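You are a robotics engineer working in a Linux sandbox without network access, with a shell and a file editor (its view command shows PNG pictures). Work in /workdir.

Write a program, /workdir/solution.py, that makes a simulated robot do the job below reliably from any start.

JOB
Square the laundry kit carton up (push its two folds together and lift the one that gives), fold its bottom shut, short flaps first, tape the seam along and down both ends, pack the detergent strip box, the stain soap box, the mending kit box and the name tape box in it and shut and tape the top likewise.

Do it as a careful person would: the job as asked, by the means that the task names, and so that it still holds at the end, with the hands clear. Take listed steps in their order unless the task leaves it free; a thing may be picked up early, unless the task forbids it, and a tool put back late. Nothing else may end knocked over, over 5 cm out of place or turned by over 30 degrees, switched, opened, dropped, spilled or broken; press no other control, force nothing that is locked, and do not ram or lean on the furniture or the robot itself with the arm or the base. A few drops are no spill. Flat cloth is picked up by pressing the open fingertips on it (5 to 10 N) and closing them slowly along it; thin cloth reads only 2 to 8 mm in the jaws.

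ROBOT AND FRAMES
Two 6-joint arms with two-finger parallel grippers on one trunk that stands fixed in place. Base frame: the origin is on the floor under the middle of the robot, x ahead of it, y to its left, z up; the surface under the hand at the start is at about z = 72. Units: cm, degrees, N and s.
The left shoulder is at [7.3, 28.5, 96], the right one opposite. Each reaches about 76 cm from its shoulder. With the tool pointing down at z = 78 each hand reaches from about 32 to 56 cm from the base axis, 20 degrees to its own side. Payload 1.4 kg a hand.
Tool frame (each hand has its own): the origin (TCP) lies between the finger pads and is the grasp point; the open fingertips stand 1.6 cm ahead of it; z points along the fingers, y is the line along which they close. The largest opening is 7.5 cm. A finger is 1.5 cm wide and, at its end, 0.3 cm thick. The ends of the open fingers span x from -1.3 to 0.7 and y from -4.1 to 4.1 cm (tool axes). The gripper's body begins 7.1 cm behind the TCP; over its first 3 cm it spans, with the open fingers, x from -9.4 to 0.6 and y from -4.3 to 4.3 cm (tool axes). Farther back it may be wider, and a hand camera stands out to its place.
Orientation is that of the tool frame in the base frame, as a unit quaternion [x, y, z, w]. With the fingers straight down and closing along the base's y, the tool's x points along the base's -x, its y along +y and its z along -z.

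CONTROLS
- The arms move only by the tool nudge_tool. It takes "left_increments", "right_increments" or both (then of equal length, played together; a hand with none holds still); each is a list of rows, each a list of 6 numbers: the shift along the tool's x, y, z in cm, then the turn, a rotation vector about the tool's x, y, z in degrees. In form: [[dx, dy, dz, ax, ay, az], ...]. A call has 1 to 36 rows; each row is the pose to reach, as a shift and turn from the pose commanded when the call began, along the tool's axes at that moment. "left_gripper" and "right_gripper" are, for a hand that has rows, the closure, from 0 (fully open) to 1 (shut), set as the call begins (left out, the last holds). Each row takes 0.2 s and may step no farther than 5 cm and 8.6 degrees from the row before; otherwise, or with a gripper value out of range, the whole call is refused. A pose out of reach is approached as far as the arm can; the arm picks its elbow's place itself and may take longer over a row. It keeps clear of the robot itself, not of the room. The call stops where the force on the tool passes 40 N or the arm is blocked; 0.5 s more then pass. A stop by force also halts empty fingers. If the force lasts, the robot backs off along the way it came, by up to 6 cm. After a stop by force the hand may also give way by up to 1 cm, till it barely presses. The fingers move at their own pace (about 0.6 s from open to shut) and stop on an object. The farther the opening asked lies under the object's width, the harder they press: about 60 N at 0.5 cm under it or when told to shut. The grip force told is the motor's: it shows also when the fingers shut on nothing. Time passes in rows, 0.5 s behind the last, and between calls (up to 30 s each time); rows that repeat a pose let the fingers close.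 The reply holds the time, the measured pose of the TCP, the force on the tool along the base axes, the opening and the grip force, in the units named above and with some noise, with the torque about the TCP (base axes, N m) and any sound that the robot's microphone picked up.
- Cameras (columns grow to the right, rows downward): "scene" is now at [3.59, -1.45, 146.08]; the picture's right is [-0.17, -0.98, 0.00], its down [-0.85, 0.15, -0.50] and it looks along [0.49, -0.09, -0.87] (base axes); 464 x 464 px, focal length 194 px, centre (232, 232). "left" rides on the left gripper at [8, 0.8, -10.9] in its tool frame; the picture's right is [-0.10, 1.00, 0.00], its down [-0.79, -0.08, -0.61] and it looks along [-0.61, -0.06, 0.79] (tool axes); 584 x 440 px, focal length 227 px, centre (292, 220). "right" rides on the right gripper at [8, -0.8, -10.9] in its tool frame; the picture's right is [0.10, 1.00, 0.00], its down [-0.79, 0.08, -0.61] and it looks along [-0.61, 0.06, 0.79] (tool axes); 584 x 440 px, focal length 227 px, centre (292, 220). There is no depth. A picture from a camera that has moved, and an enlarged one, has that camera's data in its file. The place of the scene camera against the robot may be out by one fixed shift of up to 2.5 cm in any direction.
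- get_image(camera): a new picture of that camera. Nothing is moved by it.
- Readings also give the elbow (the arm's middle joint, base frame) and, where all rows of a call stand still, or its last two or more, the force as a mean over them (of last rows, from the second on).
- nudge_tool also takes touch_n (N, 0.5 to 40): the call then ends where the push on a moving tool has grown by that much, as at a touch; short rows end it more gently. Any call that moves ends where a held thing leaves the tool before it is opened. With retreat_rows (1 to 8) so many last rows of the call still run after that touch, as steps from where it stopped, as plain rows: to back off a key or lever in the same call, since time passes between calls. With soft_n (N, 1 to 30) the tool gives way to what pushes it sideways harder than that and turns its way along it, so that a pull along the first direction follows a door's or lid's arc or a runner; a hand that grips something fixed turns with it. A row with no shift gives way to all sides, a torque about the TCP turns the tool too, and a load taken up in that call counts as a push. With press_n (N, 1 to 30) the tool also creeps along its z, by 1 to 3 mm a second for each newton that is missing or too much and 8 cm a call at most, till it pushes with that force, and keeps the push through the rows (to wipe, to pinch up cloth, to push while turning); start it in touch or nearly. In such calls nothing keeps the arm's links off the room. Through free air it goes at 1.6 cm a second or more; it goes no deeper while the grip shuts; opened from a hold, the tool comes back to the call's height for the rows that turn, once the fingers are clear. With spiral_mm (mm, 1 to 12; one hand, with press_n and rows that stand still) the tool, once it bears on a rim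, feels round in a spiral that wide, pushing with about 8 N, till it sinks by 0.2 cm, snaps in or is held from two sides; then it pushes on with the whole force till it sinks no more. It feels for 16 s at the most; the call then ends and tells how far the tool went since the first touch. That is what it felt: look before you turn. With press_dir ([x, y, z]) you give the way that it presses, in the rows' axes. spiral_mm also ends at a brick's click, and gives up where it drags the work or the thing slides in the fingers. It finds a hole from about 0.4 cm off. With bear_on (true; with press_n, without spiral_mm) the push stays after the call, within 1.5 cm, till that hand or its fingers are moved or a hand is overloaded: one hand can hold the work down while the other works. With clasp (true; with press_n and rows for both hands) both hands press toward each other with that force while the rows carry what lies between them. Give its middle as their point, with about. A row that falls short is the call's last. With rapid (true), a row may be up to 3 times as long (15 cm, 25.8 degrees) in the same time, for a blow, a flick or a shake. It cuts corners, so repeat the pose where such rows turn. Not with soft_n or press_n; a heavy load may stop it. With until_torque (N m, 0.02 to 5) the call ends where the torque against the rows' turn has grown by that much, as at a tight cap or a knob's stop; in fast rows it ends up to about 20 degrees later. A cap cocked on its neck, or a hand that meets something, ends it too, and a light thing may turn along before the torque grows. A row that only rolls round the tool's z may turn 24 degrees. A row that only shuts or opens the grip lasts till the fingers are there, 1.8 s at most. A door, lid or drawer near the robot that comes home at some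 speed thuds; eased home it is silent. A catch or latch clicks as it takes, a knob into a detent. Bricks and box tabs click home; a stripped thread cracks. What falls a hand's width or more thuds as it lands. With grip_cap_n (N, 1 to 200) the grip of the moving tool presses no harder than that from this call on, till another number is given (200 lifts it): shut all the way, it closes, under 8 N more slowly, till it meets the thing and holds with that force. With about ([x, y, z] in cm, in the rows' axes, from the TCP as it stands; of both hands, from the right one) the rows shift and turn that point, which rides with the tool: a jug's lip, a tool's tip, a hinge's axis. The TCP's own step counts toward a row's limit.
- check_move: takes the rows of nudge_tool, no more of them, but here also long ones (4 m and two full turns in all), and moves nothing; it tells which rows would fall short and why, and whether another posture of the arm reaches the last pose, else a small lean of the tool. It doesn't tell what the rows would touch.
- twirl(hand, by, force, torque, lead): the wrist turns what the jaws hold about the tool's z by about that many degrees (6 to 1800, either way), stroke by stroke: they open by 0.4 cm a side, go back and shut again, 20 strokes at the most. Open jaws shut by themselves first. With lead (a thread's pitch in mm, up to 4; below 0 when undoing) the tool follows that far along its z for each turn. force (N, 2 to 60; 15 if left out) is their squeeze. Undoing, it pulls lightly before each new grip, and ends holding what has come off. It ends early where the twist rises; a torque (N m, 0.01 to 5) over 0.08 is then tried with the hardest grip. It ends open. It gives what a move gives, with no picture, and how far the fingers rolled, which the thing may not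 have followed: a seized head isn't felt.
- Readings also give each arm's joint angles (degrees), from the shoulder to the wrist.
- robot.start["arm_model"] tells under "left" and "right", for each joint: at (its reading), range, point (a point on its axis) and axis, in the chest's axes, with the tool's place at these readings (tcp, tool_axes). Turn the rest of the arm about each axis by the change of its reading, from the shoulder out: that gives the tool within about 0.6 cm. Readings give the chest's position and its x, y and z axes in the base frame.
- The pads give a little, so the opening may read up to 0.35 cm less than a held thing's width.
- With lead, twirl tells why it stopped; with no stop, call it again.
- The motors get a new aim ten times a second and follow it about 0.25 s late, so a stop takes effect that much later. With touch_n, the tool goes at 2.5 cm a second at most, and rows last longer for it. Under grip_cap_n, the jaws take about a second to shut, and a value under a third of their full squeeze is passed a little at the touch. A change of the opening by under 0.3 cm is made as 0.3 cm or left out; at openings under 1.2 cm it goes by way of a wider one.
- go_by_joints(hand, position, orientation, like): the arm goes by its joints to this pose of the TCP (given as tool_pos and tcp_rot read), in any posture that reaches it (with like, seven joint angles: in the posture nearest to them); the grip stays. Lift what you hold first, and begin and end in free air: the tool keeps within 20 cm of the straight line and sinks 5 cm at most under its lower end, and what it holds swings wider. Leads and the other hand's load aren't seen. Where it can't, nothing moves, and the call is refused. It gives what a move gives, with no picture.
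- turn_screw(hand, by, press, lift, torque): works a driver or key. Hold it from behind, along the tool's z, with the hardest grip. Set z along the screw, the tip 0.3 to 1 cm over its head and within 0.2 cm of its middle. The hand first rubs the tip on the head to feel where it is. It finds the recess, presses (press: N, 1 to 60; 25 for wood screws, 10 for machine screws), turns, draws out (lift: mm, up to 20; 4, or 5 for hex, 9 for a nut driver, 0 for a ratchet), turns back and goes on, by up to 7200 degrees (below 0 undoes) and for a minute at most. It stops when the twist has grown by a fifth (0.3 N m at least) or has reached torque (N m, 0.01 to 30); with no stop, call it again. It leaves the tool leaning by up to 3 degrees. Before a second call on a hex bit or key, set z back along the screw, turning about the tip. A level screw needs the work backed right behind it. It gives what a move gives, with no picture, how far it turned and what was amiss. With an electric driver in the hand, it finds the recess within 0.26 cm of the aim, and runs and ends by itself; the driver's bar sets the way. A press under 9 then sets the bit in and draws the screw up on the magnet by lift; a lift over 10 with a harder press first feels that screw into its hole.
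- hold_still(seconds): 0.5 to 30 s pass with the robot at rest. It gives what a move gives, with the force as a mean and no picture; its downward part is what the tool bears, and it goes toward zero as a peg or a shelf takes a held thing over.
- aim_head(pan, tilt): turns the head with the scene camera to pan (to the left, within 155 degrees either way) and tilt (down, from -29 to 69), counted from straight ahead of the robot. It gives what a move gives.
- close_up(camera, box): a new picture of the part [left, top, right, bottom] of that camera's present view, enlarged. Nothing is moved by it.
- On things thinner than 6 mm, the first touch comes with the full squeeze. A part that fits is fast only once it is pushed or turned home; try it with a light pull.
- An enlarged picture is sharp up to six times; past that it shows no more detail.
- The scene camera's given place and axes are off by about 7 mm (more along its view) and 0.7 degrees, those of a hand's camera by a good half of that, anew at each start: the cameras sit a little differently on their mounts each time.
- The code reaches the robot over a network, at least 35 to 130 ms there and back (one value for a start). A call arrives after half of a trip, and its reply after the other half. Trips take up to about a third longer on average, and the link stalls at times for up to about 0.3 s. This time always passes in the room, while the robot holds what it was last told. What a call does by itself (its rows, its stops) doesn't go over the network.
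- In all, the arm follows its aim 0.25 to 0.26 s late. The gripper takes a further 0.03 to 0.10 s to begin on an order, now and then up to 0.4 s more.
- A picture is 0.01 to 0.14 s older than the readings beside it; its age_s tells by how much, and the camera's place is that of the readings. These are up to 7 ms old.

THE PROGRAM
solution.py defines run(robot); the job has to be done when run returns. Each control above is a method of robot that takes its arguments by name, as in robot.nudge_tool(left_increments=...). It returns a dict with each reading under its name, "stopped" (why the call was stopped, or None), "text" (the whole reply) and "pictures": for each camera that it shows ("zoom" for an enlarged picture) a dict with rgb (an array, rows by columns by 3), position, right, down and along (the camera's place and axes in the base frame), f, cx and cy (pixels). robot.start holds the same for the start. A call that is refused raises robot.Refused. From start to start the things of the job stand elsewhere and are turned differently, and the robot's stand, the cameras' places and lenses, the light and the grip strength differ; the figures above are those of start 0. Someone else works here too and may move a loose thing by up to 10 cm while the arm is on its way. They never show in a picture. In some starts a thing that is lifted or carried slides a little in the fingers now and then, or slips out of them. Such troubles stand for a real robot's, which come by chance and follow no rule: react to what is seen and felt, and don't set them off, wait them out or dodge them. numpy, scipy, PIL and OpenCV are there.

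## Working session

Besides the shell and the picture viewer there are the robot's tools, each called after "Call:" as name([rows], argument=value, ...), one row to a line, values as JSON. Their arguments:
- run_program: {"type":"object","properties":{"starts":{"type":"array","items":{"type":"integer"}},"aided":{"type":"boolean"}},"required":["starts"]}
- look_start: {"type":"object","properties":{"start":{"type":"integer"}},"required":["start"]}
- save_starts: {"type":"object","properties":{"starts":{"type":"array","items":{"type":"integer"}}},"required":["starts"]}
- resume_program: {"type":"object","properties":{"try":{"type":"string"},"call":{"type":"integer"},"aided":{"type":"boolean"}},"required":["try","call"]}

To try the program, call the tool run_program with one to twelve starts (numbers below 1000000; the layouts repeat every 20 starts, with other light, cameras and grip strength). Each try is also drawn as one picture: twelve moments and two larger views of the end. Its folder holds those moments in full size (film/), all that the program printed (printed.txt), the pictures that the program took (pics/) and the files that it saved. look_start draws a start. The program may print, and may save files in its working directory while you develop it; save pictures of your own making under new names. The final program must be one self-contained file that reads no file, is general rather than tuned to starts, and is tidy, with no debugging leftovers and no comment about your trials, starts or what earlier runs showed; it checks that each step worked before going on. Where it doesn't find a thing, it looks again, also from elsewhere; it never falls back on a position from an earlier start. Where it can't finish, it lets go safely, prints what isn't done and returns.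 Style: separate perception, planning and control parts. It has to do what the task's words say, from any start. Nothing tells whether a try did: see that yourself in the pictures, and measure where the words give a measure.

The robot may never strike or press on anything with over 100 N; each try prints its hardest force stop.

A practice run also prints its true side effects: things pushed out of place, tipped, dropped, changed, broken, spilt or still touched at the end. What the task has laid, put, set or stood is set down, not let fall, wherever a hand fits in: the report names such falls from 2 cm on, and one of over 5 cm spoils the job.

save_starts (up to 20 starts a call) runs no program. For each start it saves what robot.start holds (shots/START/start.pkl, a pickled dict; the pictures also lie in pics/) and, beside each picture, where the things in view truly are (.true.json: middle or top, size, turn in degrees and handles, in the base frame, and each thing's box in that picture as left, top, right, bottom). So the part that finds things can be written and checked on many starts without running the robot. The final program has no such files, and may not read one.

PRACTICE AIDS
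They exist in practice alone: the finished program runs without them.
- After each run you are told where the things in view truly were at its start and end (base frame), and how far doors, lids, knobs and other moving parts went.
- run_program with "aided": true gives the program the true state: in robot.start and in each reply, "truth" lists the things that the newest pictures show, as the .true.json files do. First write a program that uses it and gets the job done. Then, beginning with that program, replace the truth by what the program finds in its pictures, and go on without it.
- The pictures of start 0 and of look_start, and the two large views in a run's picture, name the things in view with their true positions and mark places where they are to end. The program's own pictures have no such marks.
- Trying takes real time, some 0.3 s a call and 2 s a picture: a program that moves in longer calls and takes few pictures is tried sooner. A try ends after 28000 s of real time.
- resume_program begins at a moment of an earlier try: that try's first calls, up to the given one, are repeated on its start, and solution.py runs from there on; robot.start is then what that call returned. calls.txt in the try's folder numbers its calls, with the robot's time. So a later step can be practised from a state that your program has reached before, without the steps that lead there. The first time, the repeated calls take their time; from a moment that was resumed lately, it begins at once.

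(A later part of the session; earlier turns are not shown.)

```bash
cd /workdir; cat lib/a_geo.py lib/b_shapes.py
```

```text
import contextlib
import itertools
import math
import re

import cv2
import numpy as np
from scipy.spatial.transform import Rotation

# ======================================================================================
# Geometry (cm, degrees; a pose is a 4 x 4 matrix)
# ======================================================================================

X, Y, Z = np.eye(3)


def unit(v):
    v = np.asarray(v, float)
    return v / np.linalg.norm(v, axis=-1, keepdims=True)


def sin(degrees):
    return math.sin(math.radians(degrees))


def cos(degrees):
    return math.cos(math.radians(degrees))


def wrapped(degrees, period=360.0):
    return (degrees + period / 2) % period - period / 2


def spun(vector):
    """Rotation matrix of a rotation vector."""
    return cv2.Rodrigues(np.radians(np.asarray(vector, float)))[0]


def rot(axis, degrees):
    return spun(np.asarray(axis, float) * degrees)


def rotvec(R):
    return Rotation.from_matrix(R).as_rotvec(degrees=True)


def squared(R):
    """The rotation nearest to a matrix."""
    u, _, vt = np.linalg.svd(R)
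    return u @ vt


def pose(R=None, p=(0, 0, 0)):
    T = np.eye(4)
    if R is not None:
        T[:3, :3] = R
    T[:3, 3] = p
    return T


def level(x, y, yaw, z):
    return pose(rot(Z, yaw), (x, y, z))


def heading(v):
    return math.degrees(math.atan2(v[1], v[0]))


def inv(T):
    return pose(T[:3, :3].T, -T[:3, :3].T @ T[:3, 3])


def apply(T, points):
    return np.asarray(points, float) @ T[:3, :3].T + T[:3, 3]


def shifted(T, v):
    return pose(T[:3, :3], T[:3, 3] + np.asarray(v, float))


def turned(T, axis, degrees, about):
    R, about = rot(axis, degrees), np.asarray(about, float)
    return pose(R, about - R @ about) @ T


def between(A, B, s):
    return pose(A[:3, :3] @ spun(rotvec(A[:3, :3].T @ B[:3, :3]) * s), A[:3, 3] * (1 - s) + B[:3, 3] * s)


def gap(A, B):
    """Distance and angle between two poses."""
    turn = (np.sum(A[:3, :3] * B[:3, :3]) - 1) / 2
    return float(np.linalg.norm(A[:3, 3] - B[:3, 3])), math.degrees(math.acos(min(1.0, max(-1.0, turn))))


# ======================================================================================
# The robot's shape and kinematics
# ======================================================================================

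TIP = np.array([-0.3, 0, 1.6])
OPEN = 7.5
FINGER = np.array([[-0.3, 0.2, 1.1, 0.5], [-0.5, 0.5, -1.2, 1.0], [-2.6, 0.7, -2.8, 1.0], [-0.6, 0.9, -4.2, 1.3],
                   [-5.0, 1.0, -5.3, 1.3], [-8.3, 1.2, -7.2, 1.4], [-0.6, 1.2, -6.8, 1.4]])
PALM = np.array([[-1.8, 2.2, -8.8, 2.3], [-1.8, -2.2, -8.8, 2.3], [-7.0, 2.2, -8.8, 2.3], [-7.0, -2.2, -8.8, 2.3],
                 [-4.4, 0, -12.5, 3.2], [-4.4, 0, -17.0, 3.6], [1.5, 0, -12.6, 1.0], [5.0, 0, -12.4, 1.0],
                 [8.7, 0, -12.0, 1.7]])
SHUT = np.vstack([np.linspace([x0, y0 * side, 1.6], [x1, y1 * side, -7.1], 18)
                  for side in (1, -1) for x0, x1, y0, y1 in ((0.7, 0.6, 0.3, 2.0), (-1.0, -9.4, 0.3, 2.8))])
FINGER_ENDS = 8
HAND_BALLS = 2 * len(FINGER) + len(PALM)


def hand_balls(opening):
    """Balls (x, y, z, radius) that fill the hand, the fingers' ends first."""
    finger = FINGER + [0, opening / 2, 0, 0]
    return np.vstack([np.stack([finger, finger * [1, -1, 1, 1]], 1).reshape(-1, 4), PALM])


def limbs(balls):
    """An arm's balls in convex groups; the first three are what its own camera sees of it."""
    return [balls[0:14:2], balls[1:14:2], balls[14:20], balls[20:23], balls[[19, 23, 24, 25]], balls[25:30], balls[29:32]]


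def placed(T, balls):
    centres = balls[:, :3] @ np.swapaxes(T[..., :3, :3], -1, -2) + T[..., None, :3, 3]
    return np.concatenate([centres, np.broadcast_to(balls[:, 3:], centres.shape[:-1] + (1,))], -1)


def tool_down(yaw=0.0, lean=0.0, tilt=0.0):
    """Tool axes pointing down, the fingers leant forward and tilted to the left, then turned by yaw."""
    return rot(Z, yaw) @ rot(X, tilt) @ rot(Y, 180 - lean)


def leant(yaw, lean, toward):
    """Tool axes pointing down and turned by yaw, the fingers then leant toward a heading."""
    return rot(rot(Z, toward) @ Y, -lean) @ tool_down(yaw)


def bulge(R, toward, height):
    """How far the shut fingers stand out beyond their tip, toward a wall that rises `height` above the tip."""
    points = (SHUT - TIP) @ R.T
    return float((points[points[:, 2] <= max(height, 1.0)] @ toward).max())


def tip_at(R, p, tip=TIP):
    return pose(R, np.asarray(p, float) - R @ tip)


class Kinematics:
    """One arm in the base frame: yaw, three pitches, wrist yaw and roll. Takes arrays of postures and poses."""
    USED = [0, 1, 3, 4, 5, 6]
    STRAIGHT = np.array([0.0, 0.0, 90.0, 0.0, 90.0, 0.0])
    STRETCHED = 37.5  # the elbow's least angle
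    STIFFNESS = np.array([3.5, 4.5, 4.5, 0.28, 0.27, 0.13])  # N m per degree

    def __init__(self, model, chest):
        self.range = np.array(model['range'], float)[self.USED]
        self.range[2, 0] = self.STRETCHED
        self.anchor(np.array(model['at'])[self.USED], np.array(model['point'])[self.USED] + chest,
                    unit([model['axis'][i] for i in self.USED]),
                    pose(squared(np.array(model['tool_axes']).T), np.array(model['tcp']) + chest))
        self.anchor(self.STRAIGHT, *self.chain(self.STRAIGHT))
        p, a = self.points, self.axes
        self.base, self.shoulder = p[0, :2], np.array([p[1, 0] - p[0, 0], p[1, 2]])
        self.upper, self.fore = (np.linalg.norm((p[i + 1] - p[i])[::2]) for i in (1, 2))
        self.fore_rise = math.atan2(p[3, 2] - p[2, 2], p[3, 0] - p[2, 0])
        self.wrist = p[4, 0] - p[3, 0]
        self.wrist_in_tool = apply(inv(self.home), [p[4, 0], p[3, 1], p[3, 2]])
        self.signs = np.sign([a[0, 2], a[4, 2], a[5, 0]])
        shoulder, elbow, wrist = (np.array([p[i, 0], p[0, 1], p[i, 2]]) for i in (1, 2, 3))
        root = np.array([elbow[0], elbow[1], wrist[2]])
        self.links = [(3, np.array([[*(wrist + self.wrist * X + 5.5 * Z), 3.6], [*(wrist + 2 * X + 2 * Z), 3.8]])),
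                      (2, np.array([[*(wrist + (root - wrist) * s), r]
                                    for s, r in ((0, 4.0), (0.25, 4.6), (0.5, 5.4), (0.75, 6.0), (1, 6.8))])),
                      (1, np.array([[*elbow, 7.2], [*((elbow + shoulder) / 2), 5.5]]))]

    def anchor(self, at, points, axes, home):
        self.at, self.points, self.axes, self.home = at, points, axes, home
        self.skew = np.array([np.cross(np.eye(3), axis) for axis in axes])

    def motions(self, q):
        """How each link has moved from the anchor posture."""
        a = np.radians(np.asarray(q, float) - self.at)[..., None, None]
        R = np.eye(3) + np.sin(a) * self.skew + (1 - np.cos(a)) * (self.skew @ self.skew)
        M = np.zeros(R.shape[:-2] + (4, 4))
        M[..., :3, :3], M[..., :3, 3], M[..., 3, 3] = R, self.points - (R @ self.points[..., None])[..., 0], 1
        for i in range(1, 6):
            M[..., i, :, :] = M[..., i - 1, :, :] @ M[..., i, :, :]
        return M

    def chain(self, q):
        """A point on each joint's axis, the axes and the tool's pose in one posture."""
        M = self.motions(q)
        points = (M[:, :3, :3] @ self.points[..., None])[..., 0] + M[:, :3, 3]
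        return points, (M[:, :3, :3] @ self.axes[..., None])[..., 0], M[5] @ self.home

    def forward(self, q):
        return self.motions(q)[..., 5, :, :] @ self.home

    def solve(self, T, farthest=np.inf):
        """Joint angles (elbow up, limits ignored); not a number where a pose is out of reach."""
        T = np.asarray(T, float)
        w = T[..., :3, :3] @ self.wrist_in_tool + T[..., :3, 3]
        dx, dy = w[..., 0] - self.base[0], w[..., 1] - self.base[1]
        yaw = np.arctan2(dy, dx)
        c, s = np.cos(yaw), np.sin(yaw)
        (xa, xb, xc), (za, zb, zc) = ((c * T[..., 0, i] + s * T[..., 1, i], c * T[..., 1, i] - s * T[..., 0, i],
                                       T[..., 2, i]) for i in (0, 2))
        pitch, side = np.arctan2(-zc, za), np.arcsin(np.clip(zb, -1, 1))
        cp, sp = np.cos(pitch), np.sin(pitch)
        roll = np.arctan2(xb * np.cos(side) - (xa * cp - xc * sp) * np.sin(side), -(xa * sp + xc * cp))
        r, h = np.hypot(dx, dy) - self.wrist * cp - self.shoulder[0], w[..., 2] + self.wrist * sp - self.shoulder[1]
        d = np.minimum(np.hypot(r, h), farthest)
        r, h = r * d / np.hypot(r, h), h * d / np.hypot(r, h)
        with np.errstate(invalid='ignore'):
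            lift = np.arctan2(h, r) + np.arccos((self.upper ** 2 + d * d - self.fore ** 2) / (2 * self.upper * d))
            lift = (lift + np.pi / 2) % (2 * np.pi) - np.pi / 2
            shoulder = np.pi / 2 - lift
            elbow = self.fore_rise - np.arctan2(h - self.upper * np.sin(lift), r - self.upper * np.cos(lift)) - shoulder
            bend = (pitch - shoulder - elbow + np.pi) % (2 * np.pi) - np.pi
        a, b, c = self.signs
        return self.STRAIGHT + np.degrees(np.stack([a * yaw, shoulder, elbow, bend, b * side, c * roll], -1))

    def margin(self, q):
        """Degrees left to the nearest joint limit."""
        return np.nan_to_num(np.minimum(q - self.range[:, 0], self.range[:, 1] - q).min(-1), nan=-180.0)

    def reachable(self, T):
        """Poses, each replaced by one near it if it lies beyond the arm's limits."""
        points = self.chain([0, 0, self.range[2, 0] + 1, 0, 90, 0])[0]
        q = np.clip(self.solve(T, np.linalg.norm((points[3] - points[1])[::2])), self.range[:, 0] + 1, self.range[:, 1] - 1)
        return np.where(((self.margin(self.solve(T)) > 1) | np.isnan(q).any(-1))[..., None, None], T, self.forward(np.nan_to_num(q)))

    def balls(self, q, opening=0.0, load=None):
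        """Balls that fill the hand, the arm and what it holds."""
        M = self.motions(np.nan_to_num(q))
        tool = M[..., 5, :, :] @ self.home
        parts = [placed(tool, hand_balls(opening))] + [placed(M[..., i, :, :], balls) for i, balls in self.links]
        return np.concatenate(parts + ([] if load is None else [placed(tool, load)]), -2)

    def straining(self, T, force, point=TIP):
        """The pose to command so that the soft arm stands at T and pushes with a force at a point of the tool."""
        q = self.solve(T)
        if np.isnan(q).any():
            return T
        points, axes, tool = self.chain(q)
        torques = np.cross(axes, apply(T, point) - points) @ np.asarray(force, float) / 100
        return self.forward(q + torques / self.STIFFNESS) @ inv(tool) @ T


# ======================================================================================
# The things of the job, as models made of boxes
# ======================================================================================

BOARD_Z = 72.9
HALF = np.array([11.36, 7.86])    # half the carton's outer length and width
PLY, WALL, FLAP = 0.18, 5.05, 7.7  # half the card's thickness, half a wall's height, a flap's length
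CORNERS = np.array(list(itertools.product((-1, 1), repeat=3)))


class Shape:
    """A thing with named parameters, the first three of which are its place and turn on the board."""
    COLOURS = ()
    SPACING = 1.2

    def __init__(self, x, y, yaw, **others):
        self.values = dict(x=x, y=y, yaw=yaw, **others)

    def __getitem__(self, name):
        return self.values[name]

    def changed(self, **values):
        twin = object.__new__(type(self))
        twin.__dict__.update(self.__dict__, values={**self.values, **values})
        return twin

    @property
    def foot(self):
        return level(self['x'], self['y'], self['yaw'], BOARD_Z)

    def parts(self):
        """The poses and half sizes of its boxes."""
        raise NotImplementedError

    def corners(self):
        T, half = self.parts()
        return ((CORNERS * half[:, None]) @ np.swapaxes(T[:, :3, :3], 1, 2) + T[:, None, :3, 3]).reshape(-1, 3)

    def rings(self):
        """Round outlines: (part, height over the part's middle, radius); the part's box lies within the rims among them."""
        return []

    def bounds(self):
        """The pose and half sizes of an upright box round it."""
        corners = apply(inv(self.foot), self.corners())
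        low, high = corners.min(0), corners.max(0)
        return self.foot @ pose(p=(low + high) / 2), (high - low) / 2

    def edges(self):
        """The squared radius at which it rubs on the board, and where it can be pushed along: (point, direction, height there)."""
        half = self.bounds()[1]
        return half[:2] @ half[:2] / 3.5, [(np.cross(normal, Z) * half * share - normal * half, normal, 2 * half[2])
                                           for normal in (X, -X, Y, -Y) for share in np.linspace(-0.84, 0.84, 13)]


class Board(Shape):
    """The black face of the work board; x points away from the robot."""
    COLOURS = ('dark',)
    SPACING = 2.5

    def parts(self):
        return (self.foot @ pose(p=[0, 0, -0.01]))[None], np.array([[16.5, 43.5, 0.01]])


class Carton(Shape):
    """The carton. Its own x runs along the seams and its z along the tube, from the lower flaps to the upper ones.

    `stance` is 'lying' (on a long wall), 'stilts' (on its open lower flaps) or 'upright' (on the shut ones).
    `spread` is the angle between its walls; a flap's angle is 0 when open and 90 when shut."""
    name, COLOURS = 'carton', ('card',)
    UPPER, LOWER = ('short+', 'long+', 'short-', 'long-'), ('foot short+', 'foot long+', 'foot short-', 'foot long-')

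    def __init__(self, x, y, yaw, stance, **angles):
        super().__init__(x, y, yaw, **{'spread': 90.0, **dict.fromkeys(self.UPPER + self.LOWER, 0.0), **angles})
        self.stance = stance

    @property
    def frame(self):
        if self.stance == 'lying':
            return self.foot @ pose(rot(X, 90), [0, 0, 7.5 * sin(self['spread']) + 2 * PLY])
        return shifted(self.foot, Z * (WALL + (FLAP if self.stance == 'stilts' else PLY)))

    @property
    def limp(self):
        """Whether it stands with no shut flaps to keep it square; it then yields toward a greater spread."""
        return self.stance == 'stilts' and min(self['short+'], self['short-']) < 80

    @property
    def rim(self):
        """The height of the upper long flaps' hinges over the board."""
        return self.frame[2, 3] + WALL - BOARD_Z

    def parts(self):
        c, s = cos(self['spread']), sin(self['spread'])
        middle = np.array([[11, 0, 0], [-7.5 * c, 7.5 * s, 0], [-11, 0, 0], [7.5 * c, -7.5 * s, 0]])
        out = np.array([[s, c, 0], [0, 1, 0], [-s, -c, 0], [0, -1, 0]])
        along, middle, up = np.cross(out, Z), middle + PLY * out, np.tile(Z, (4, 1))
        T = np.tile(np.eye(4), (3, 4, 1, 1))
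        T[0, :, :3] = np.stack([along, out, up, middle], -1)
        for i, (names, end) in enumerate(((self.UPPER, 1), (self.LOWER, -1)), 1):
            angle = np.radians([self[name] for name in names])[:, None]
            way = end * up * np.cos(angle) - out * np.sin(angle)
            hinge = middle + end * up * np.array([[WALL - 0.4], [WALL]] * 2)
            T[i, :, :3] = np.stack([along, np.cross(way, along), way, hinge + way * FLAP / 2], -1)
        half = [[7.6, PLY, WALL], [11.1, PLY, WALL]] * 2 + [[7.2, PLY, FLAP / 2], [10.7, PLY, FLAP / 2]] * 4
        return self.frame @ T.reshape(-1, 4, 4), np.array(half)


class Packet(Shape):
    """One of the small boxes; x runs along it, and `up` tells which of its length, width and height points up."""
    SPACING = 0.6
    KINDS = {'detergent strip box': ((12.0, 5.5, 2.8), 'teal'), 'stain soap box': ((8.5, 5.2, 3.0), 'yellow'),
             'mending kit box': ((8.0, 5.0, 2.2), 'red'), 'name tape box': ((9.0, 3.4, 2.4), 'blue')}

    def __init__(self, x, y, yaw, name, up=2):
        super().__init__(x, y, yaw)
        size, colour = self.KINDS[name]
        self.name, self.up, self.half, self.COLOURS = name, up, np.append(np.delete(size, up), size[up]) / 2, (colour,)

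    def parts(self):
        return shifted(self.foot, Z * self.half[2])[None], self.half[None]


class Gun(Shape):
    """The tape gun, placed by its roll. Its own x points from the handle to the roller and its z away from its steel plate.

    `up` is the direction, along its own axes, that points up; it belongs on its plate, but may come to rest otherwise."""
    name, COLOURS = 'tape gun', ('red', 'amber')
    SPACING = 0.8
    STANCES = FLAT, FLIPPED, ON_BACK, ON_BELLY = (0, 0, 1), (0, 0, -1), (0.375, -0.927, 0), (0.115, 0.993, 0)
    MIDDLE = 2.9
    ROLLER = np.array([10.7, -6.0, MIDDLE])
    HANDLE = np.array([-12.35, -2.6, MIDDLE])
    HULL = np.vstack([HANDLE + CORNERS * [6.4, 1.15, 1.3]] +
                     [[[x + r * cos(a), y + r * sin(a), z] for a in range(0, 360, 15) for z in (0, 5.5)]
                      for x, y, r in ((0, 0, 5.45), (*ROLLER[:2], 1.2))])
    BALLS = np.array([[-17.5, -2.6, 2.9, 1.7], [-14, -2.6, 2.9, 1.7], [-10.5, -2.6, 2.9, 1.7], [-6, -3.5, 1, 2.2],
                      [10.7, -6, 1.5, 1.6], [10.7, -6, 4.3, 1.6], [5, -4, 1.2, 2.5], [5, -4, 4.3, 2.0], [9.5, -3, 2.9, 2]] +
                     [[3 * cos(a), 3 * sin(a), 2.9, 3.4] for a in range(0, 360, 60)])

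    def __init__(self, x, y, yaw, up=FLAT):
        super().__init__(x, y, yaw)
        self.up = up

    @property
    def frame(self):
        up = unit(self.up)
        ahead = unit(X - up * up[0])
        R = np.array([ahead, np.cross(up, ahead), up])
        return self.foot @ pose(R, [*(-self.MIDDLE * R[:2, 2]), -(self.HULL @ up).min()])

    def parts(self):
        T = self.frame @ np.array([pose(p=self.HANDLE), pose(p=[0, 0, self.MIDDLE]), pose(p=self.ROLLER)])
        return T, np.array([[6.4, 1.15, 1.3], [3.9, 3.9, 2.4], [0.8, 0.8, 2.4]])

    def rings(self):
        return [(1, 2.45, 5.45), (1, -2.45, 5.45), (1, 2.5, 3.8)]

    def edges(self):
        roll = [(5.45 * out, -out, 5.5) for out in (rot(Z, angle) @ X for angle in (50, 70, 90, 110, 130, 150, 235, 255))]
        handle = [(np.array([x, -2.6 + 1.15 * side, 0]), -side * Y, 4.2) for x in (-9, -12, -15) for side in (1, -1)]
        mirror = np.array([1, self.up[2], 1])
        return 35.0, [(point * mirror, normal * mirror, top) for point, normal, top in roll + handle]

    def balls(self):
        return placed(self.frame, self.BALLS)
```

```bash
cd /workdir; cat lib/e_ctl.py lib/f_cell.py
```

```text
# ======================================================================================
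# Control
# ======================================================================================

class Failed(Exception):
    """A step could not be done."""


class Stuck(Failed):
    """No hand can get at a thing in the way that was meant."""


class Upset(Failed):
    """A step has to be begun afresh: a thing was moved, has slipped or was in the way."""


class Slip(Upset):
    """A held thing has left the fingers."""


class Refusal(Upset):
    """The robot did not take a call."""


class Arm:
    """One arm's state. Its poses are the true ones: `offsets` is what its joints stand off their readings."""

    def __init__(self, side, start):
        self.side, self.way = side, 1 if side == 'left' else -1
        self.kin = Kinematics(start['arm_model'][side], np.array(start['chest position']))
        self.offsets, self.busy, self.astray = np.zeros(6), False, False
        self.held, self.hold, self.load = None, None, None  # the thing as it lay, the hand's pose on it, balls that fill it
        self.read(start)
        self.aim = self.pose.copy()
        self.mount = inv(self.pose) @ camera_pose(start['pictures'][side])

    def offset(self, T, sign):
        q = self.kin.solve(T)
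        moved = self.kin.forward(np.nan_to_num(q) + sign * self.offsets)
        return np.where(np.isnan(q).any(-1)[..., None, None], T, moved)

    def calibrate(self, offsets, mount):
        aim, now = self.offset(np.array([self.aim, self.pose]), -1)
        self.kin.range = self.kin.range + offsets[:, None]
        self.offsets, self.q, self.mount = self.offsets + offsets, self.q + offsets, self.mount @ mount
        self.aim, self.pose = self.offset(np.array([aim, now]), 1)

    def read(self, reply):
        s = self.side
        self.pose = self.offset(pose(Rotation.from_quat(reply[s + '_tcp_rot']).as_matrix(), reply[s + '_tool_pos']), 1)
        self.force = np.array(reply[s + '_wrist_force'], float)
        self.width = reply[s + '_width']
        self.q = np.array(reply[s + '_joint angles'])[Kinematics.USED] + self.offsets

    @property
    def tip(self):
        return apply(self.pose, TIP)

    def balls(self):
        return self.kin.balls(self.q, self.width, self.load)


class Rig:
    """The robot, commanded by absolute poses."""

    def __init__(self, robot):
        self.robot = robot
        self.left, self.right = Arm('left', robot.start), Arm('right', robot.start)
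        self.arms = {'left': self.left, 'right': self.right}
        self.reply = robot.start
        self.heard = []

    def other(self, side):
        return self.right if side == 'left' else self.left

    def call(self, name, **arguments):
        try:
            reply = getattr(self.robot, name)(**arguments)
        except self.robot.Refused as refusal:
            raise Refusal(f'a call was refused ({refusal})') from None
        if 'left_tool_pos' in reply:
            self.reply = reply
            for arm in self.arms.values():
                arm.read(reply)
        if reply.get('heard'):
            self.heard.append(str(reply['heard']))
        return reply

    def jump(self, side, aim):
        """Send an arm in free air to a near pose by its joints; False if that is refused."""
        arm = self.arms[side]
        told = arm.offset(aim, -1)
        try:
            self.call('go_by_joints', hand=side, position=told[:3, 3].tolist(),
                      orientation=Rotation.from_matrix(told[:3, :3]).as_quat().tolist(), like=self.reply[side + '_joint angles'])
        except Refusal:
            return False
        arm.aim, arm.astray = aim, False
        return True

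    def settle(self, side):
        """After a stop, tell an arm in free air its aim afresh, so that the steps that follow count from a known pose."""
        arm = self.arms[side]
        if arm.astray or (arm.load is None and gap(arm.aim, arm.pose)[0] > 2.2):
            if not self.jump(side, arm.kin.reachable(shifted(arm.pose, 0.5 * Z))):
                arm.aim = arm.pose.copy()

    def wait(self, seconds):
        self.call('hold_still', seconds=seconds)

    def move(self, left=None, right=None, speed=15.0, spin=35.0, grip=None, hold=0, **options):
        """Run the hands through their waypoints together; returns why it stopped early, or None."""
        paths = {side: [self.arms[side].aim, *self.arms[side].kin.reachable(np.reshape(way, (-1, 4, 4)))]
                 for side, way in (('left', left), ('right', right)) if way is not None}
        legs = max(len(path) for path in paths.values())
        paths = {side: path + [path[-1]] * (legs - len(path)) for side, path in paths.items()}
        rows = {side: [] for side in paths}
        for i in range(1, legs):
            gaps = [gap(path[i - 1], path[i]) for path in paths.values()]
            n = max(1, math.ceil(max(max(d / min(0.2 * speed, 4.5), a / min(0.2 * spin, 8.0)) for d, a in gaps) - 1e-6))
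            for side, path in paths.items():
                rows[side] += [between(path[i - 1], path[i], (k + 1) / n) for k in range(n)]
        rows = {side: way + [way[-1]] * hold for side, way in rows.items()}
        total = len(next(iter(rows.values())))
        size = math.ceil(total / math.ceil(total / 36))
        for first in range(0, total, size):
            why = self.play({side: way[first:first + size] for side, way in rows.items()}, grip or {}, options)
            if why:
                return why
        return None

    def reach(self, **arguments):
        """A move that has to get through."""
        if self.move(**arguments):
            raise Upset('an arm was held up')

    def play(self, rows, grip, options):
        arguments = dict(options)
        for side, way in rows.items():
            told = self.arms[side].offset(np.array([self.arms[side].aim] + way), -1)
            for i in range(1, len(told)):
                excess = max(np.divide(gap(told[i - 1], told[i]), (4.9, 8.5)))
                if excess > 1:
                    told[i] = between(told[i - 1], told[i], 1 / excess)
                    way[i - 1] = self.arms[side].offset(told[i], 1)
            steps = inv(told[0]) @ told[1:]
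            arguments[side + '_increments'] = np.hstack([steps[:, :3, 3], rotvec(steps[:, :3, :3])]).round(3).tolist()
            if side in grip:
                arguments[side + '_gripper'] = float(np.clip(1 - grip[side] / OPEN, 0, 1))
        reply = self.call('nudge_tool', **arguments)
        short = [key for key in reply if 'out of reach' in key]
        if short:
            self.wait(0.6)
        for side, way in rows.items():
            arm = self.arms[side]
            if any(side in key for key in short):
                arm.aim, arm.astray = arm.pose.copy(), True
            elif reply['stopped']:
                arm.aim, arm.astray = self.aim_after_stop(arm, [arm.aim] + way, reply['stopped']), True
            else:
                arm.aim = way[-1]
        for arm in self.arms.values():
            gone = f'({arm.side} hand): the held thing left' in str(reply['stopped'])
            if arm.load is not None and (gone or arm.width < 1.0):
                arm.load = None
                raise Slip(f'the {arm.held.name} has slipped out of the fingers')
        return reply['stopped'] or (str(reply[short[0]]) if short else None)

    @staticmethod
    def aim_after_stop(arm, rows, why):
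        """After a touch the command lies on the rows, as far along as the tool got; else it lies at the tool."""
        if "on the row's line" not in why:
            return arm.pose.copy()
        last = min(int(re.search(r'row (\d+)', why).group(1)), len(rows) - 1)
        near = [between(rows[i], rows[i + 1], s) for i in range(max(0, last - 4), last) for s in np.linspace(0, 1, 21)]
        return min(near, key=lambda T: np.hypot(*np.multiply(gap(T, arm.pose), (1, 0.1))))

    def servo(self, left=None, right=None, tries=3, within=0.3, limit=22.0, sideways=False, **options):
        """Bring the soft arms to poses by adding their present lag to the command; True when they got there."""
        goals = {side: T for side, T in (('left', left), ('right', right)) if T is not None}
        for _ in range(tries):
            aims = {}
            for side, T in goals.items():
                arm = self.arms[side]
                lag = arm.aim[:3, 3] - arm.pose[:3, 3]
                if sideways:
                    lag[2] = np.clip(lag[2], -0.8, 1.2)
                aims[side] = pose(arm.aim[:3, :3] @ arm.pose[:3, :3].T @ T[:3, :3], T[:3, 3] + lag)
            if self.move(**aims, **options):
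                return False
            misses = [self.arms[side].tip - apply(T, TIP) for side, T in goals.items()]
            if max(np.linalg.norm(miss[:2] if sideways else miss) for miss in misses) < within:
                return True
            if max(np.linalg.norm(self.arms[side].force) for side in goals) > limit:
                break
        return False

    def march(self, left=None, right=None, limit=16.0):
        """Push through waypoints one by one, making up for the arms' lag; False if that took too much force."""
        ways = {side: way for side, way in (('left', left), ('right', right)) if way is not None}
        for goals in zip(*ways.values()):
            self.servo(**dict(zip(ways, goals)), tries=2, within=0.6, limit=limit, sideways=True, speed=4)
            if self.reply['stopped'] or max(np.linalg.norm(self.arms[side].force) for side in ways) > limit:
                return False
        return True

    def follow(self, side, postures, goal, **options):
        """Move one arm along straight lines of its joints to a pose."""
        kin, way = self.arms[side].kin, []
        for a, b in zip(postures, postures[1:]):
            way += list(kin.forward(np.linspace(a, b, int(np.abs(b - a).max() / 5.5) + 2)[1:]))
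        return self.move(**{side: way[:-1] + [goal]}, **{'speed': 22, 'spin': 42, **options})


# ======================================================================================
# The work cell: where things are, looking at them and moving among them
# ======================================================================================

class Cell(Rig):
    """The robot together with what it knows of its surroundings."""

    def __init__(self, robot):
        super().__init__(robot)
        self.board, self.carton, self.gun, self.packets = None, None, None, {}
        self.margin, self.upsets = 4.0, 0
        self.scene_error = np.zeros(6)
        self.lenses = {'scene': View(robot.start['pictures']['scene'])}
        for side, arm in self.arms.items():
            far_off = shifted(arm.pose, 200 * Z)
            own = limbs(arm.balls() + [0, 0, 200, 0])[:3]
            self.lenses[side] = View(robot.start['pictures'][side], own, far_off @ arm.mount)

    # ---- planning

    def loose(self, but=()):
        return [thing for thing in (self.carton, self.gun, *self.packets.values())
                if thing is not None and not any(thing is skipped for skipped in but)]

    def bodies(self, but=()):
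        return [Cluster(thing.balls()) if isinstance(thing, Gun) else Block(*thing.bounds()) for thing in self.loose(but)]

    def obstacles(self, but=()):
        return fences(self.board.foot, self.margin) + self.bodies(but)

    def ranked(self, side, options, way, opening=0.0, but=(), touch=(), avoid=(), load=None):
        arm, chance = self.arms[side], np.random.default_rng(self.upsets)
        options = [(cost + 0.5 * self.upsets * chance.uniform(), choice) for cost, choice in options]
        return choose(arm.kin, options, way, opening, self.obstacles(but) + list(avoid), touch, arm.load if load is None else load)

    def plan(self, side, options, way, least=-0.5, **limits):
        """The option for which the poses `way(*option)` leave one arm the most room."""
        _, left, choice, _ = self.ranked(side, options, way, **limits)[0]
        if left < least:
            raise Failed(f'the {side} arm has no room for its next move')
        return choice

    def rank_both(self, left, right, opening=0.0, **limits):
        """The room left and the best options for two arms at once; each is given as (options, way)."""
        ranked = [self.ranked(side, *task, opening=opening, **limits) for side, task in (('left', left), ('right', right))]
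        return choose_pair([self.left.kin, self.right.kin], ranked, opening)

    def plan_both(self, left, right, least=-0.5, **limits):
        left, *choices = self.rank_both(left, right, **limits)
        if left < least:
            raise Failed('the arms have no room for their next move')
        return choices

    # ---- moving

    def go(self, side, goal, opening=None, but=(), **options):
        """Take one hand to a pose through free air."""
        arm = self.arms[side]
        opening = opening if arm.load is None else None
        width = arm.width if opening is None else max(opening, arm.width)
        for _ in range(4):
            self.settle(side)
            start, end = arm.kin.solve(arm.aim), arm.kin.solve(goal)
            if arm.kin.margin(end) < -3:
                raise Failed(f'the {side} hand cannot reach where it is needed')
            avoid = self.obstacles(but) + [Block(self.board.foot, [60, 60, 0.01]), Cluster(self.other(side).balls())]
            over = apply(self.board.foot, [0, -25, 0]) if arm.load is not None and isinstance(arm.held, Gun) else None
            postures, left = route(arm.kin, arm.q if np.isnan(start).any() else start, end, width, avoid, arm.load, over)
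            needed = arm.kin.balls(np.linspace(arm.q, end, 5), width, arm.load)
            if (left < 0.5 or avoid[-1].distance(needed[-1]) < 1) and self.make_way(self.other(side).side, needed):
                continue
            why = self.follow(side, postures, goal, grip=None if opening is None else {side: opening}, **options)
            if not why:
                return
            if 'other' not in why or not self.make_way(self.other(side).side, needed, 10):
                if self.move(**{side: shifted(arm.pose, 3 * Z)}, speed=8):
                    self.get_free(side)
        raise Upset(f'the {side} arm is blocked')

    def get_free(self, side):
        """Take an arm that cannot go on to a near posture with more room."""
        arm = self.arms[side]
        q = arm.q + np.random.default_rng(self.upsets).normal(size=(600, 6)) * [8, 8, 10, 12, 14, 10]
        free = room(arm.kin, q, arm.width, self.obstacles() + [Cluster(self.other(side).balls())], load=arm.load)
        sinking = np.maximum(arm.pose[2, 3] - arm.kin.forward(q)[:, 2, 3], 0)
        for i in np.argsort(0.03 * np.abs(q - arm.q).sum(1) + sinking - np.minimum(free, 4))[:6]:
            if self.jump(side, arm.kin.forward(q[i])):
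                return

    def go_both(self, left, right, opening=None, **options):
        """Take both hands to their poses, together if the straight ways are free."""
        goals = {'left': left, 'right': right}
        for side in goals:
            self.settle(side)
        ways = {side: np.linspace(arm.kin.solve(arm.aim), arm.kin.solve(goals[side]), 24) for side, arm in self.arms.items()}
        balls = {side: arm.kin.balls(ways[side], OPEN, arm.load) for side, arm in self.arms.items()}
        rooms = [room(arm.kin, ways[side], OPEN, self.obstacles(), load=arm.load) for side, arm in self.arms.items()]
        if all(r.min() > min(2.5, r[0] - 0.3, r[-1] - 0.3) for r in rooms + [apart(balls['left'], balls['right']) - 1]):
            n = max(2, int(max(np.abs(way[-1] - way[0]).max() for way in ways.values()) / 5.5) + 2)
            rows = {side: list(arm.kin.forward(np.linspace(ways[side][0], ways[side][-1], n)[1:-1])) + [goals[side]]
                    for side, arm in self.arms.items()}
            grip = {side: opening for side, arm in self.arms.items() if opening is not None and arm.load is None}
            if not self.move(**rows, **{'speed': 22, 'spin': 42, 'grip': grip, **options}):
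                return
        first = max(self.arms, key=lambda side: apart(balls[side][-1], self.other(side).balls()))
        for side in (first, self.other(first).side):
            self.go(side, goals[side], opening, **options)

    def make_way(self, side, balls, wanted=5.0):
        """Move an idle arm off the space that the other one needs; True if it moved."""
        arm, needed = self.arms[side], Cluster(np.reshape(balls, (-1, 4)))
        if arm.busy or needed.distance(arm.balls()) > wanted - 1:
            return False
        self.settle(side)
        chance = np.random.default_rng(2)
        q = chance.uniform([-60, -45, 50, 10, 55, -60], [60, 30, 135, 78, 125, 60], (1500, 6))
        q[:, 0] += arm.kin.STRAIGHT[0] + 20 * arm.way * -arm.kin.signs[0]
        avoid = self.obstacles() + [Cluster(self.other(side).balls())]
        free = room(arm.kin, q, arm.width, avoid, load=arm.load)
        able = (free > 2) & (np.abs(arm.kin.solve(arm.kin.forward(q)) - q).max(1) < 1) & (arm.kin.forward(q)[:, 2, 3] < 125)
        q, free = q[able], free[able]
        if not len(q):
            return False
        merit = np.minimum(needed.distance(arm.kin.balls(q, arm.width, arm.load)), wanted + 2) + np.minimum(free, 4)
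        best = q[np.argmax(merit - 0.02 * np.abs(q - arm.q).sum(1))]
        return not self.follow(side, route(arm.kin, arm.q, best, arm.width, avoid, arm.load)[0], arm.kin.forward(best))

    # ---- looking

    def view_of(self, camera, picture):
        robot = []
        for side, arm in self.arms.items():
            balls = arm.balls()
            robot += limbs(balls)[:3 if side == camera else None] + ([] if arm.load is None else [balls[-len(arm.load):]])
        if camera == 'scene':
            view = View(picture, robot, corrected(camera_pose(picture), self.scene_error))
        else:
            view = View(picture, robot, self.arms[camera].pose @ self.arms[camera].mount)
            view.posture = self.arms[camera].q
        view.camera = camera
        return view

    def view(self, camera):
        return self.view_of(camera, self.call('get_image', camera=camera)['pictures'][camera])

    def overview(self, points, spare=6.0):
        """The part of the scene camera's picture round some points, enlarged; None if they lie outside it."""
        lens = self.lenses['scene']
        pixels = lens.project(points, corrected(lens.T, self.scene_error))
        low, high = pixels.min(0), pixels.max(0)
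        half = min(max((high - low).max() / 2 + spare * lens.scale(points.mean(0)), 45), lens.size.min() / 2)
        middle = np.clip((low + high) / 2, half, lens.size - half)
        if np.abs(middle - (low + high) / 2).max() > half:
            return None
        box = [int(n) for n in (*(middle - half), *(middle + half))]
        return self.view_of('scene', self.call('close_up', camera='scene', box=box)['pictures']['zoom'])

    def glance(self, shape, spare=6.0):
        """Views of a shape from where the cameras are now."""
        views, (T, half) = [self.overview(shape.corners(), spare)], shape.bounds()
        points = apply(T, np.vstack([CORNERS, 0.5 * CORNERS]) * half)
        for side, arm in self.arms.items():
            lens = self.lenses[side]
            if lens.look_up(lens.clear, lens.project(points, arm.pose @ arm.mount)).mean() > 0.25:
                views.append(self.view(side))
        return [view for view in views if view is not None]

    def vantage(self, side, points, unlike=(), avoid=(), **where):
        """A pose from which a hand sees the points, near its present one and unlike the given postures."""
        arm = self.arms[side]
        q, merit = vantages(arm.kin, arm.mount, self.lenses[side], points, self.obstacles() + list(avoid), **where)
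        if not len(q):
            return None
        merit -= 0.004 * np.abs(q - arm.q).sum(1)
        for taken in unlike:
            merit -= 4 * np.exp(-np.sum(((q - taken) / [22, 30, 30, 30, 22, 45]) ** 2, 1))
        return arm.kin.forward(q[np.argmax(merit)])

    def look_from(self, side, points, **where):
        other = self.other(side)
        T = self.vantage(side, points, avoid=[Cluster(other.balls() + [0, 0, 0, 1])], **where)
        if T is None:
            self.make_way(other.side, np.column_stack([points + 15 * Z, np.full(len(points), 10)]))
            T = self.vantage(side, points, avoid=[Cluster(other.balls())], **where)
        if T is not None:
            self.go(side, T, OPEN, hold=2)
        return self.view(side)

    def back_off(self, shape, elsewhere=False):
        """Take both hands to where they see a shape and do not hide it from the scene camera."""
        T, half = shape.bounds()
        points, eye = apply(T, CORNERS * (half + [2, 2, 0])), self.lenses['scene'].T[:3, 3]
        sight = Cluster(np.array([[*(T[:3, 3] * (1 - s) + eye * s), 9 * (1 - s)] for s in np.linspace(0.15, 0.8, 8)]))
        goals, avoid = {}, [sight]
        for side in ('right', 'left'):
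            arm = self.arms[side]
            goal = self.vantage(side, points, [arm.q] * elsewhere, avoid, near=30, far=52, steep=45)
            goals[side] = arm.aim if goal is None else goal
            avoid.append(Cluster(arm.kin.balls(arm.kin.solve(goals[side]), OPEN) + [0, 0, 0, 1]))
        self.go_both(**goals, hold=2)
        if min(self.left.width, self.right.width) < OPEN - 0.5:
            self.move(self.left.aim, self.right.aim, grip={side: OPEN for side, arm in self.arms.items() if arm.load is None}, hold=2)

    def watch(self, shape, elsewhere=False):
        self.back_off(shape, elsewhere)
        return self.glance(shape, 10)

    def confirm(self, thing):
        """Look once more just before touching a thing, in case someone has moved it."""
        views, others = self.glance(thing, 12), self.loose([thing])
        here = quality(thing, views, 0.7, others)
        if here < 0.75:
            found = search(search(thing, views, 11, 25, thing.SPACING * 1.3, others=others)[0], views, 1.5, 6, 0.5, others=others)[0]
            there = quality(found, views, 0.7, others)
            print('  confirm', thing.name, round(here, 2), round(there, 2), np.round(gap(found.foot, thing.foot), 1), len(views))
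            if gap(found.foot, thing.foot)[0] > 2 and there > max(here + 0.12, 0.5):
                thing.values.update(found.values)
                raise Upset(f'the {thing.name} has been moved')

    def patch(self, x, y, half_x, half_y, height=0.0):
        """Points over a part of the board."""
        return apply(self.board.foot, [[x + i * half_x, y + j * half_y, height] for i in (-1, 0, 1) for j in (-1, 0, 1)])

    def find_carton(self, expected, span=5.0, turn=12.0, instead=(), **doubts):
        """Look at the carton, from more places if need be, and fit it as expected or in another stance; returns the views."""
        self.carton, views, guesses = expected, [], [expected, *instead]
        if expected.limp:
            guesses[1:1], doubts = [expected.changed(spread=spread) for spread in (100, 112)], {**doubts, 'spread': 6}
        for attempt in range(3):
            views += self.watch(expected, elsewhere=attempt > 0)
            fits = []
            for guess in guesses:
                fits.append(fitted(guess, views, span + 5 * attempt, turn + 15 * attempt, self.loose([expected]), **doubts))
                if fits[-1][1] > 0.72:
                    break
            found, rating = max(fits, key=lambda fit: fit[1])
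            if rating > 0.5:
                self.carton = found
                return views
        raise Failed('the carton is not seen as it should be')

    # ---- the first survey

    def survey(self):
        """Find the board and the things on it, and calibrate the arms and cameras on them."""
        views = [self.view_of(camera, picture) for camera, picture in self.robot.start['pictures'].items()]
        carton = search(Carton(36, -12, 70, 'lying', spread=2), views, (22, 16), 50, 3, 2.5)[0]
        carton = search(carton, views, 4, 8, 1.5, 2)[0]
        board = search(Board(carton['x'], carton['y'], carton['yaw'] - 90), views, (8, 0), 24, 2, 2, [carton])[0]
        self.board, self.carton = board, Carton(carton['x'], carton['y'], carton['yaw'], 'stilts')
        self.gun = Gun(*apply(board.foot, [3, -33, 0])[:2], board['yaw'])
        views = []
        for side, places in (('right', ((0, 0, 14, 20), (0, 0, 12, 18), (0, 6, 14, 18), (0, -8, 14, 16), (0, -26, 15, 18))),
                             ('left', ((0, 0, 14, 20), (0, 0, 12, 18), (0, -3, 14, 18), (0, 12, 14, 16), (2, 30, 16, 16)))):
            for place in places:
                if side == 'right' and not views:
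                    self.make_way('left', np.column_stack([self.patch(-6, -6, 8, 10, 25), np.full(9, 8)]))
                taken = [view.posture for view in views if view.camera == side]
                views.append(self.look_from(side, self.patch(*place), unlike=taken, near=28, far=48))
        self.board, self.carton = self.calibrate(board, carton, views)
        self.margin = 0.0
        self.back_off(self.carton)
        self.calibrate_scene()
        self.gun = None
        views.append(self.view('scene'))
        self.gun = self.find(Gun(*apply(self.board.foot, [3, -30, 0])[:2], self.board['yaw']), 'right', (12, 14), 45, views)
        for name in Packet.KINDS:
            guess = Packet(*apply(self.board.foot, [3, 30, 0])[:2], self.board['yaw'], name)
            self.packets[name] = self.find(guess, 'left', (22, 18), 90, views[-3:])

    def find(self, guess, side, span, turn, views):
        """Find a thing in some views or, failing that, in fresh ones of one hand."""
        others = [thing for thing in self.loose() if thing.COLOURS != guess.COLOURS]
        found, best = guess, 0.0
        for attempt in range(4):
            fit, rating = fitted(guess, views, span, turn, others)
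            if rating > best:
                found, best = fit, rating
            if best > 0.5 or (attempt and best > 0.35):
                return found
            wide = guess.foot @ pose(p=[0, 0, 1]), np.append(np.broadcast_to(span, 2) * 0.7, 1)
            points = apply(wide[0], CORNERS * wide[1]) if attempt % 2 or best < 0.2 else found.corners()
            taken = [view.posture for view in views if view.camera == side]
            views = views[-2:] + [self.look_from(side, points, unlike=taken, near=24, far=44)]
        raise Failed(f'the {guess.name} is not found')

    def calibrate(self, board, carton, views):
        """Fit the joints' offsets, the cameras' mounts, the board and the carton to many views at once."""
        place = dict(x=5, y=5, yaw=8)
        spreads = np.tile([1.2, 1.5, 1.5, 3, 2, 2, 0.25, 0.25, 0.25, 0.3, 0.3, 0.3], 2)
        for _ in range(2):
            carton = search(carton, views, 12, 20, 2, 2)[0]
        board = search(board, views, (6, 8), 10, 1.5, 2, [carton])[0]
        for slack, reaches in ((4, (24, 20, 16, 12, 9, 6, 4)), (1, (12, 8, 6, 4, 3)), (1, (5, 3, 2, 2))):
            if slack == 1:
                aside = apply(inv(board.foot), carton.foot[:3, 3])[1]
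                centred = dict(zip('xy', apply(board.foot, [0, aside, 0])))
                board = search(board.changed(**centred), views, (0, 5), 0, 0.5, 0.5, [carton])[0]
            for view in views:
                points, axes, _ = self.arms[view.camera].kin.chain(view.posture)
                view.coupling = np.zeros((6, 24))
                own = view.coupling[:, :12] if view.camera == 'left' else view.coupling[:, 12:]
                own[:3, :6], own[3:, :6] = np.radians(np.cross(axes, view.T[:3, 3] - points)).T, axes.T
                own[:3, 6:9] = own[3:, 9:] = view.T[:3, :3]
                view.doubt = np.array([0.1, 0.1, 0.1, 0.25, 0.25, 0.25]) * slack
            (board, carton), common, _ = refine([board, carton], [place, place], views, reaches, common=spreads)
            for arm, own in zip((self.left, self.right), common.reshape(2, 12)):
                arm.calibrate(own[:6], pose(spun(own[9:]), own[6:9]))
                for view in views:
                    if view.camera == arm.side:
                        view.posture = view.posture + own[:6]
                        view.T = arm.kin.forward(view.posture) @ arm.mount
            spreads = spreads * 0.4
        for view in views:
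            view.doubt = View.DOUBT
        return board, carton

    def calibrate_scene(self):
        """Find how far the scene camera is off, from where it sees the board and the flat carton."""
        view = self.overview(self.carton.corners(), 25)
        seen = search(search(self.carton, [view], 6, 4, 1.2, 1.5)[0], [view], 1.2, 2, 0.4, 0.8)[0]
        guess = np.append(self.carton.foot[:3, 3] - seen.foot[:3, 3], [0, 0, 0])
        view.doubt = np.array([1.5, 1.5, 1.5, 0.7, 0.7, 0.7])
        self.scene_error = refine([self.board, self.carton], [{}, {}], [view], (10, 8, 6, 4, 3, 2), errors=guess)[2][0]
```

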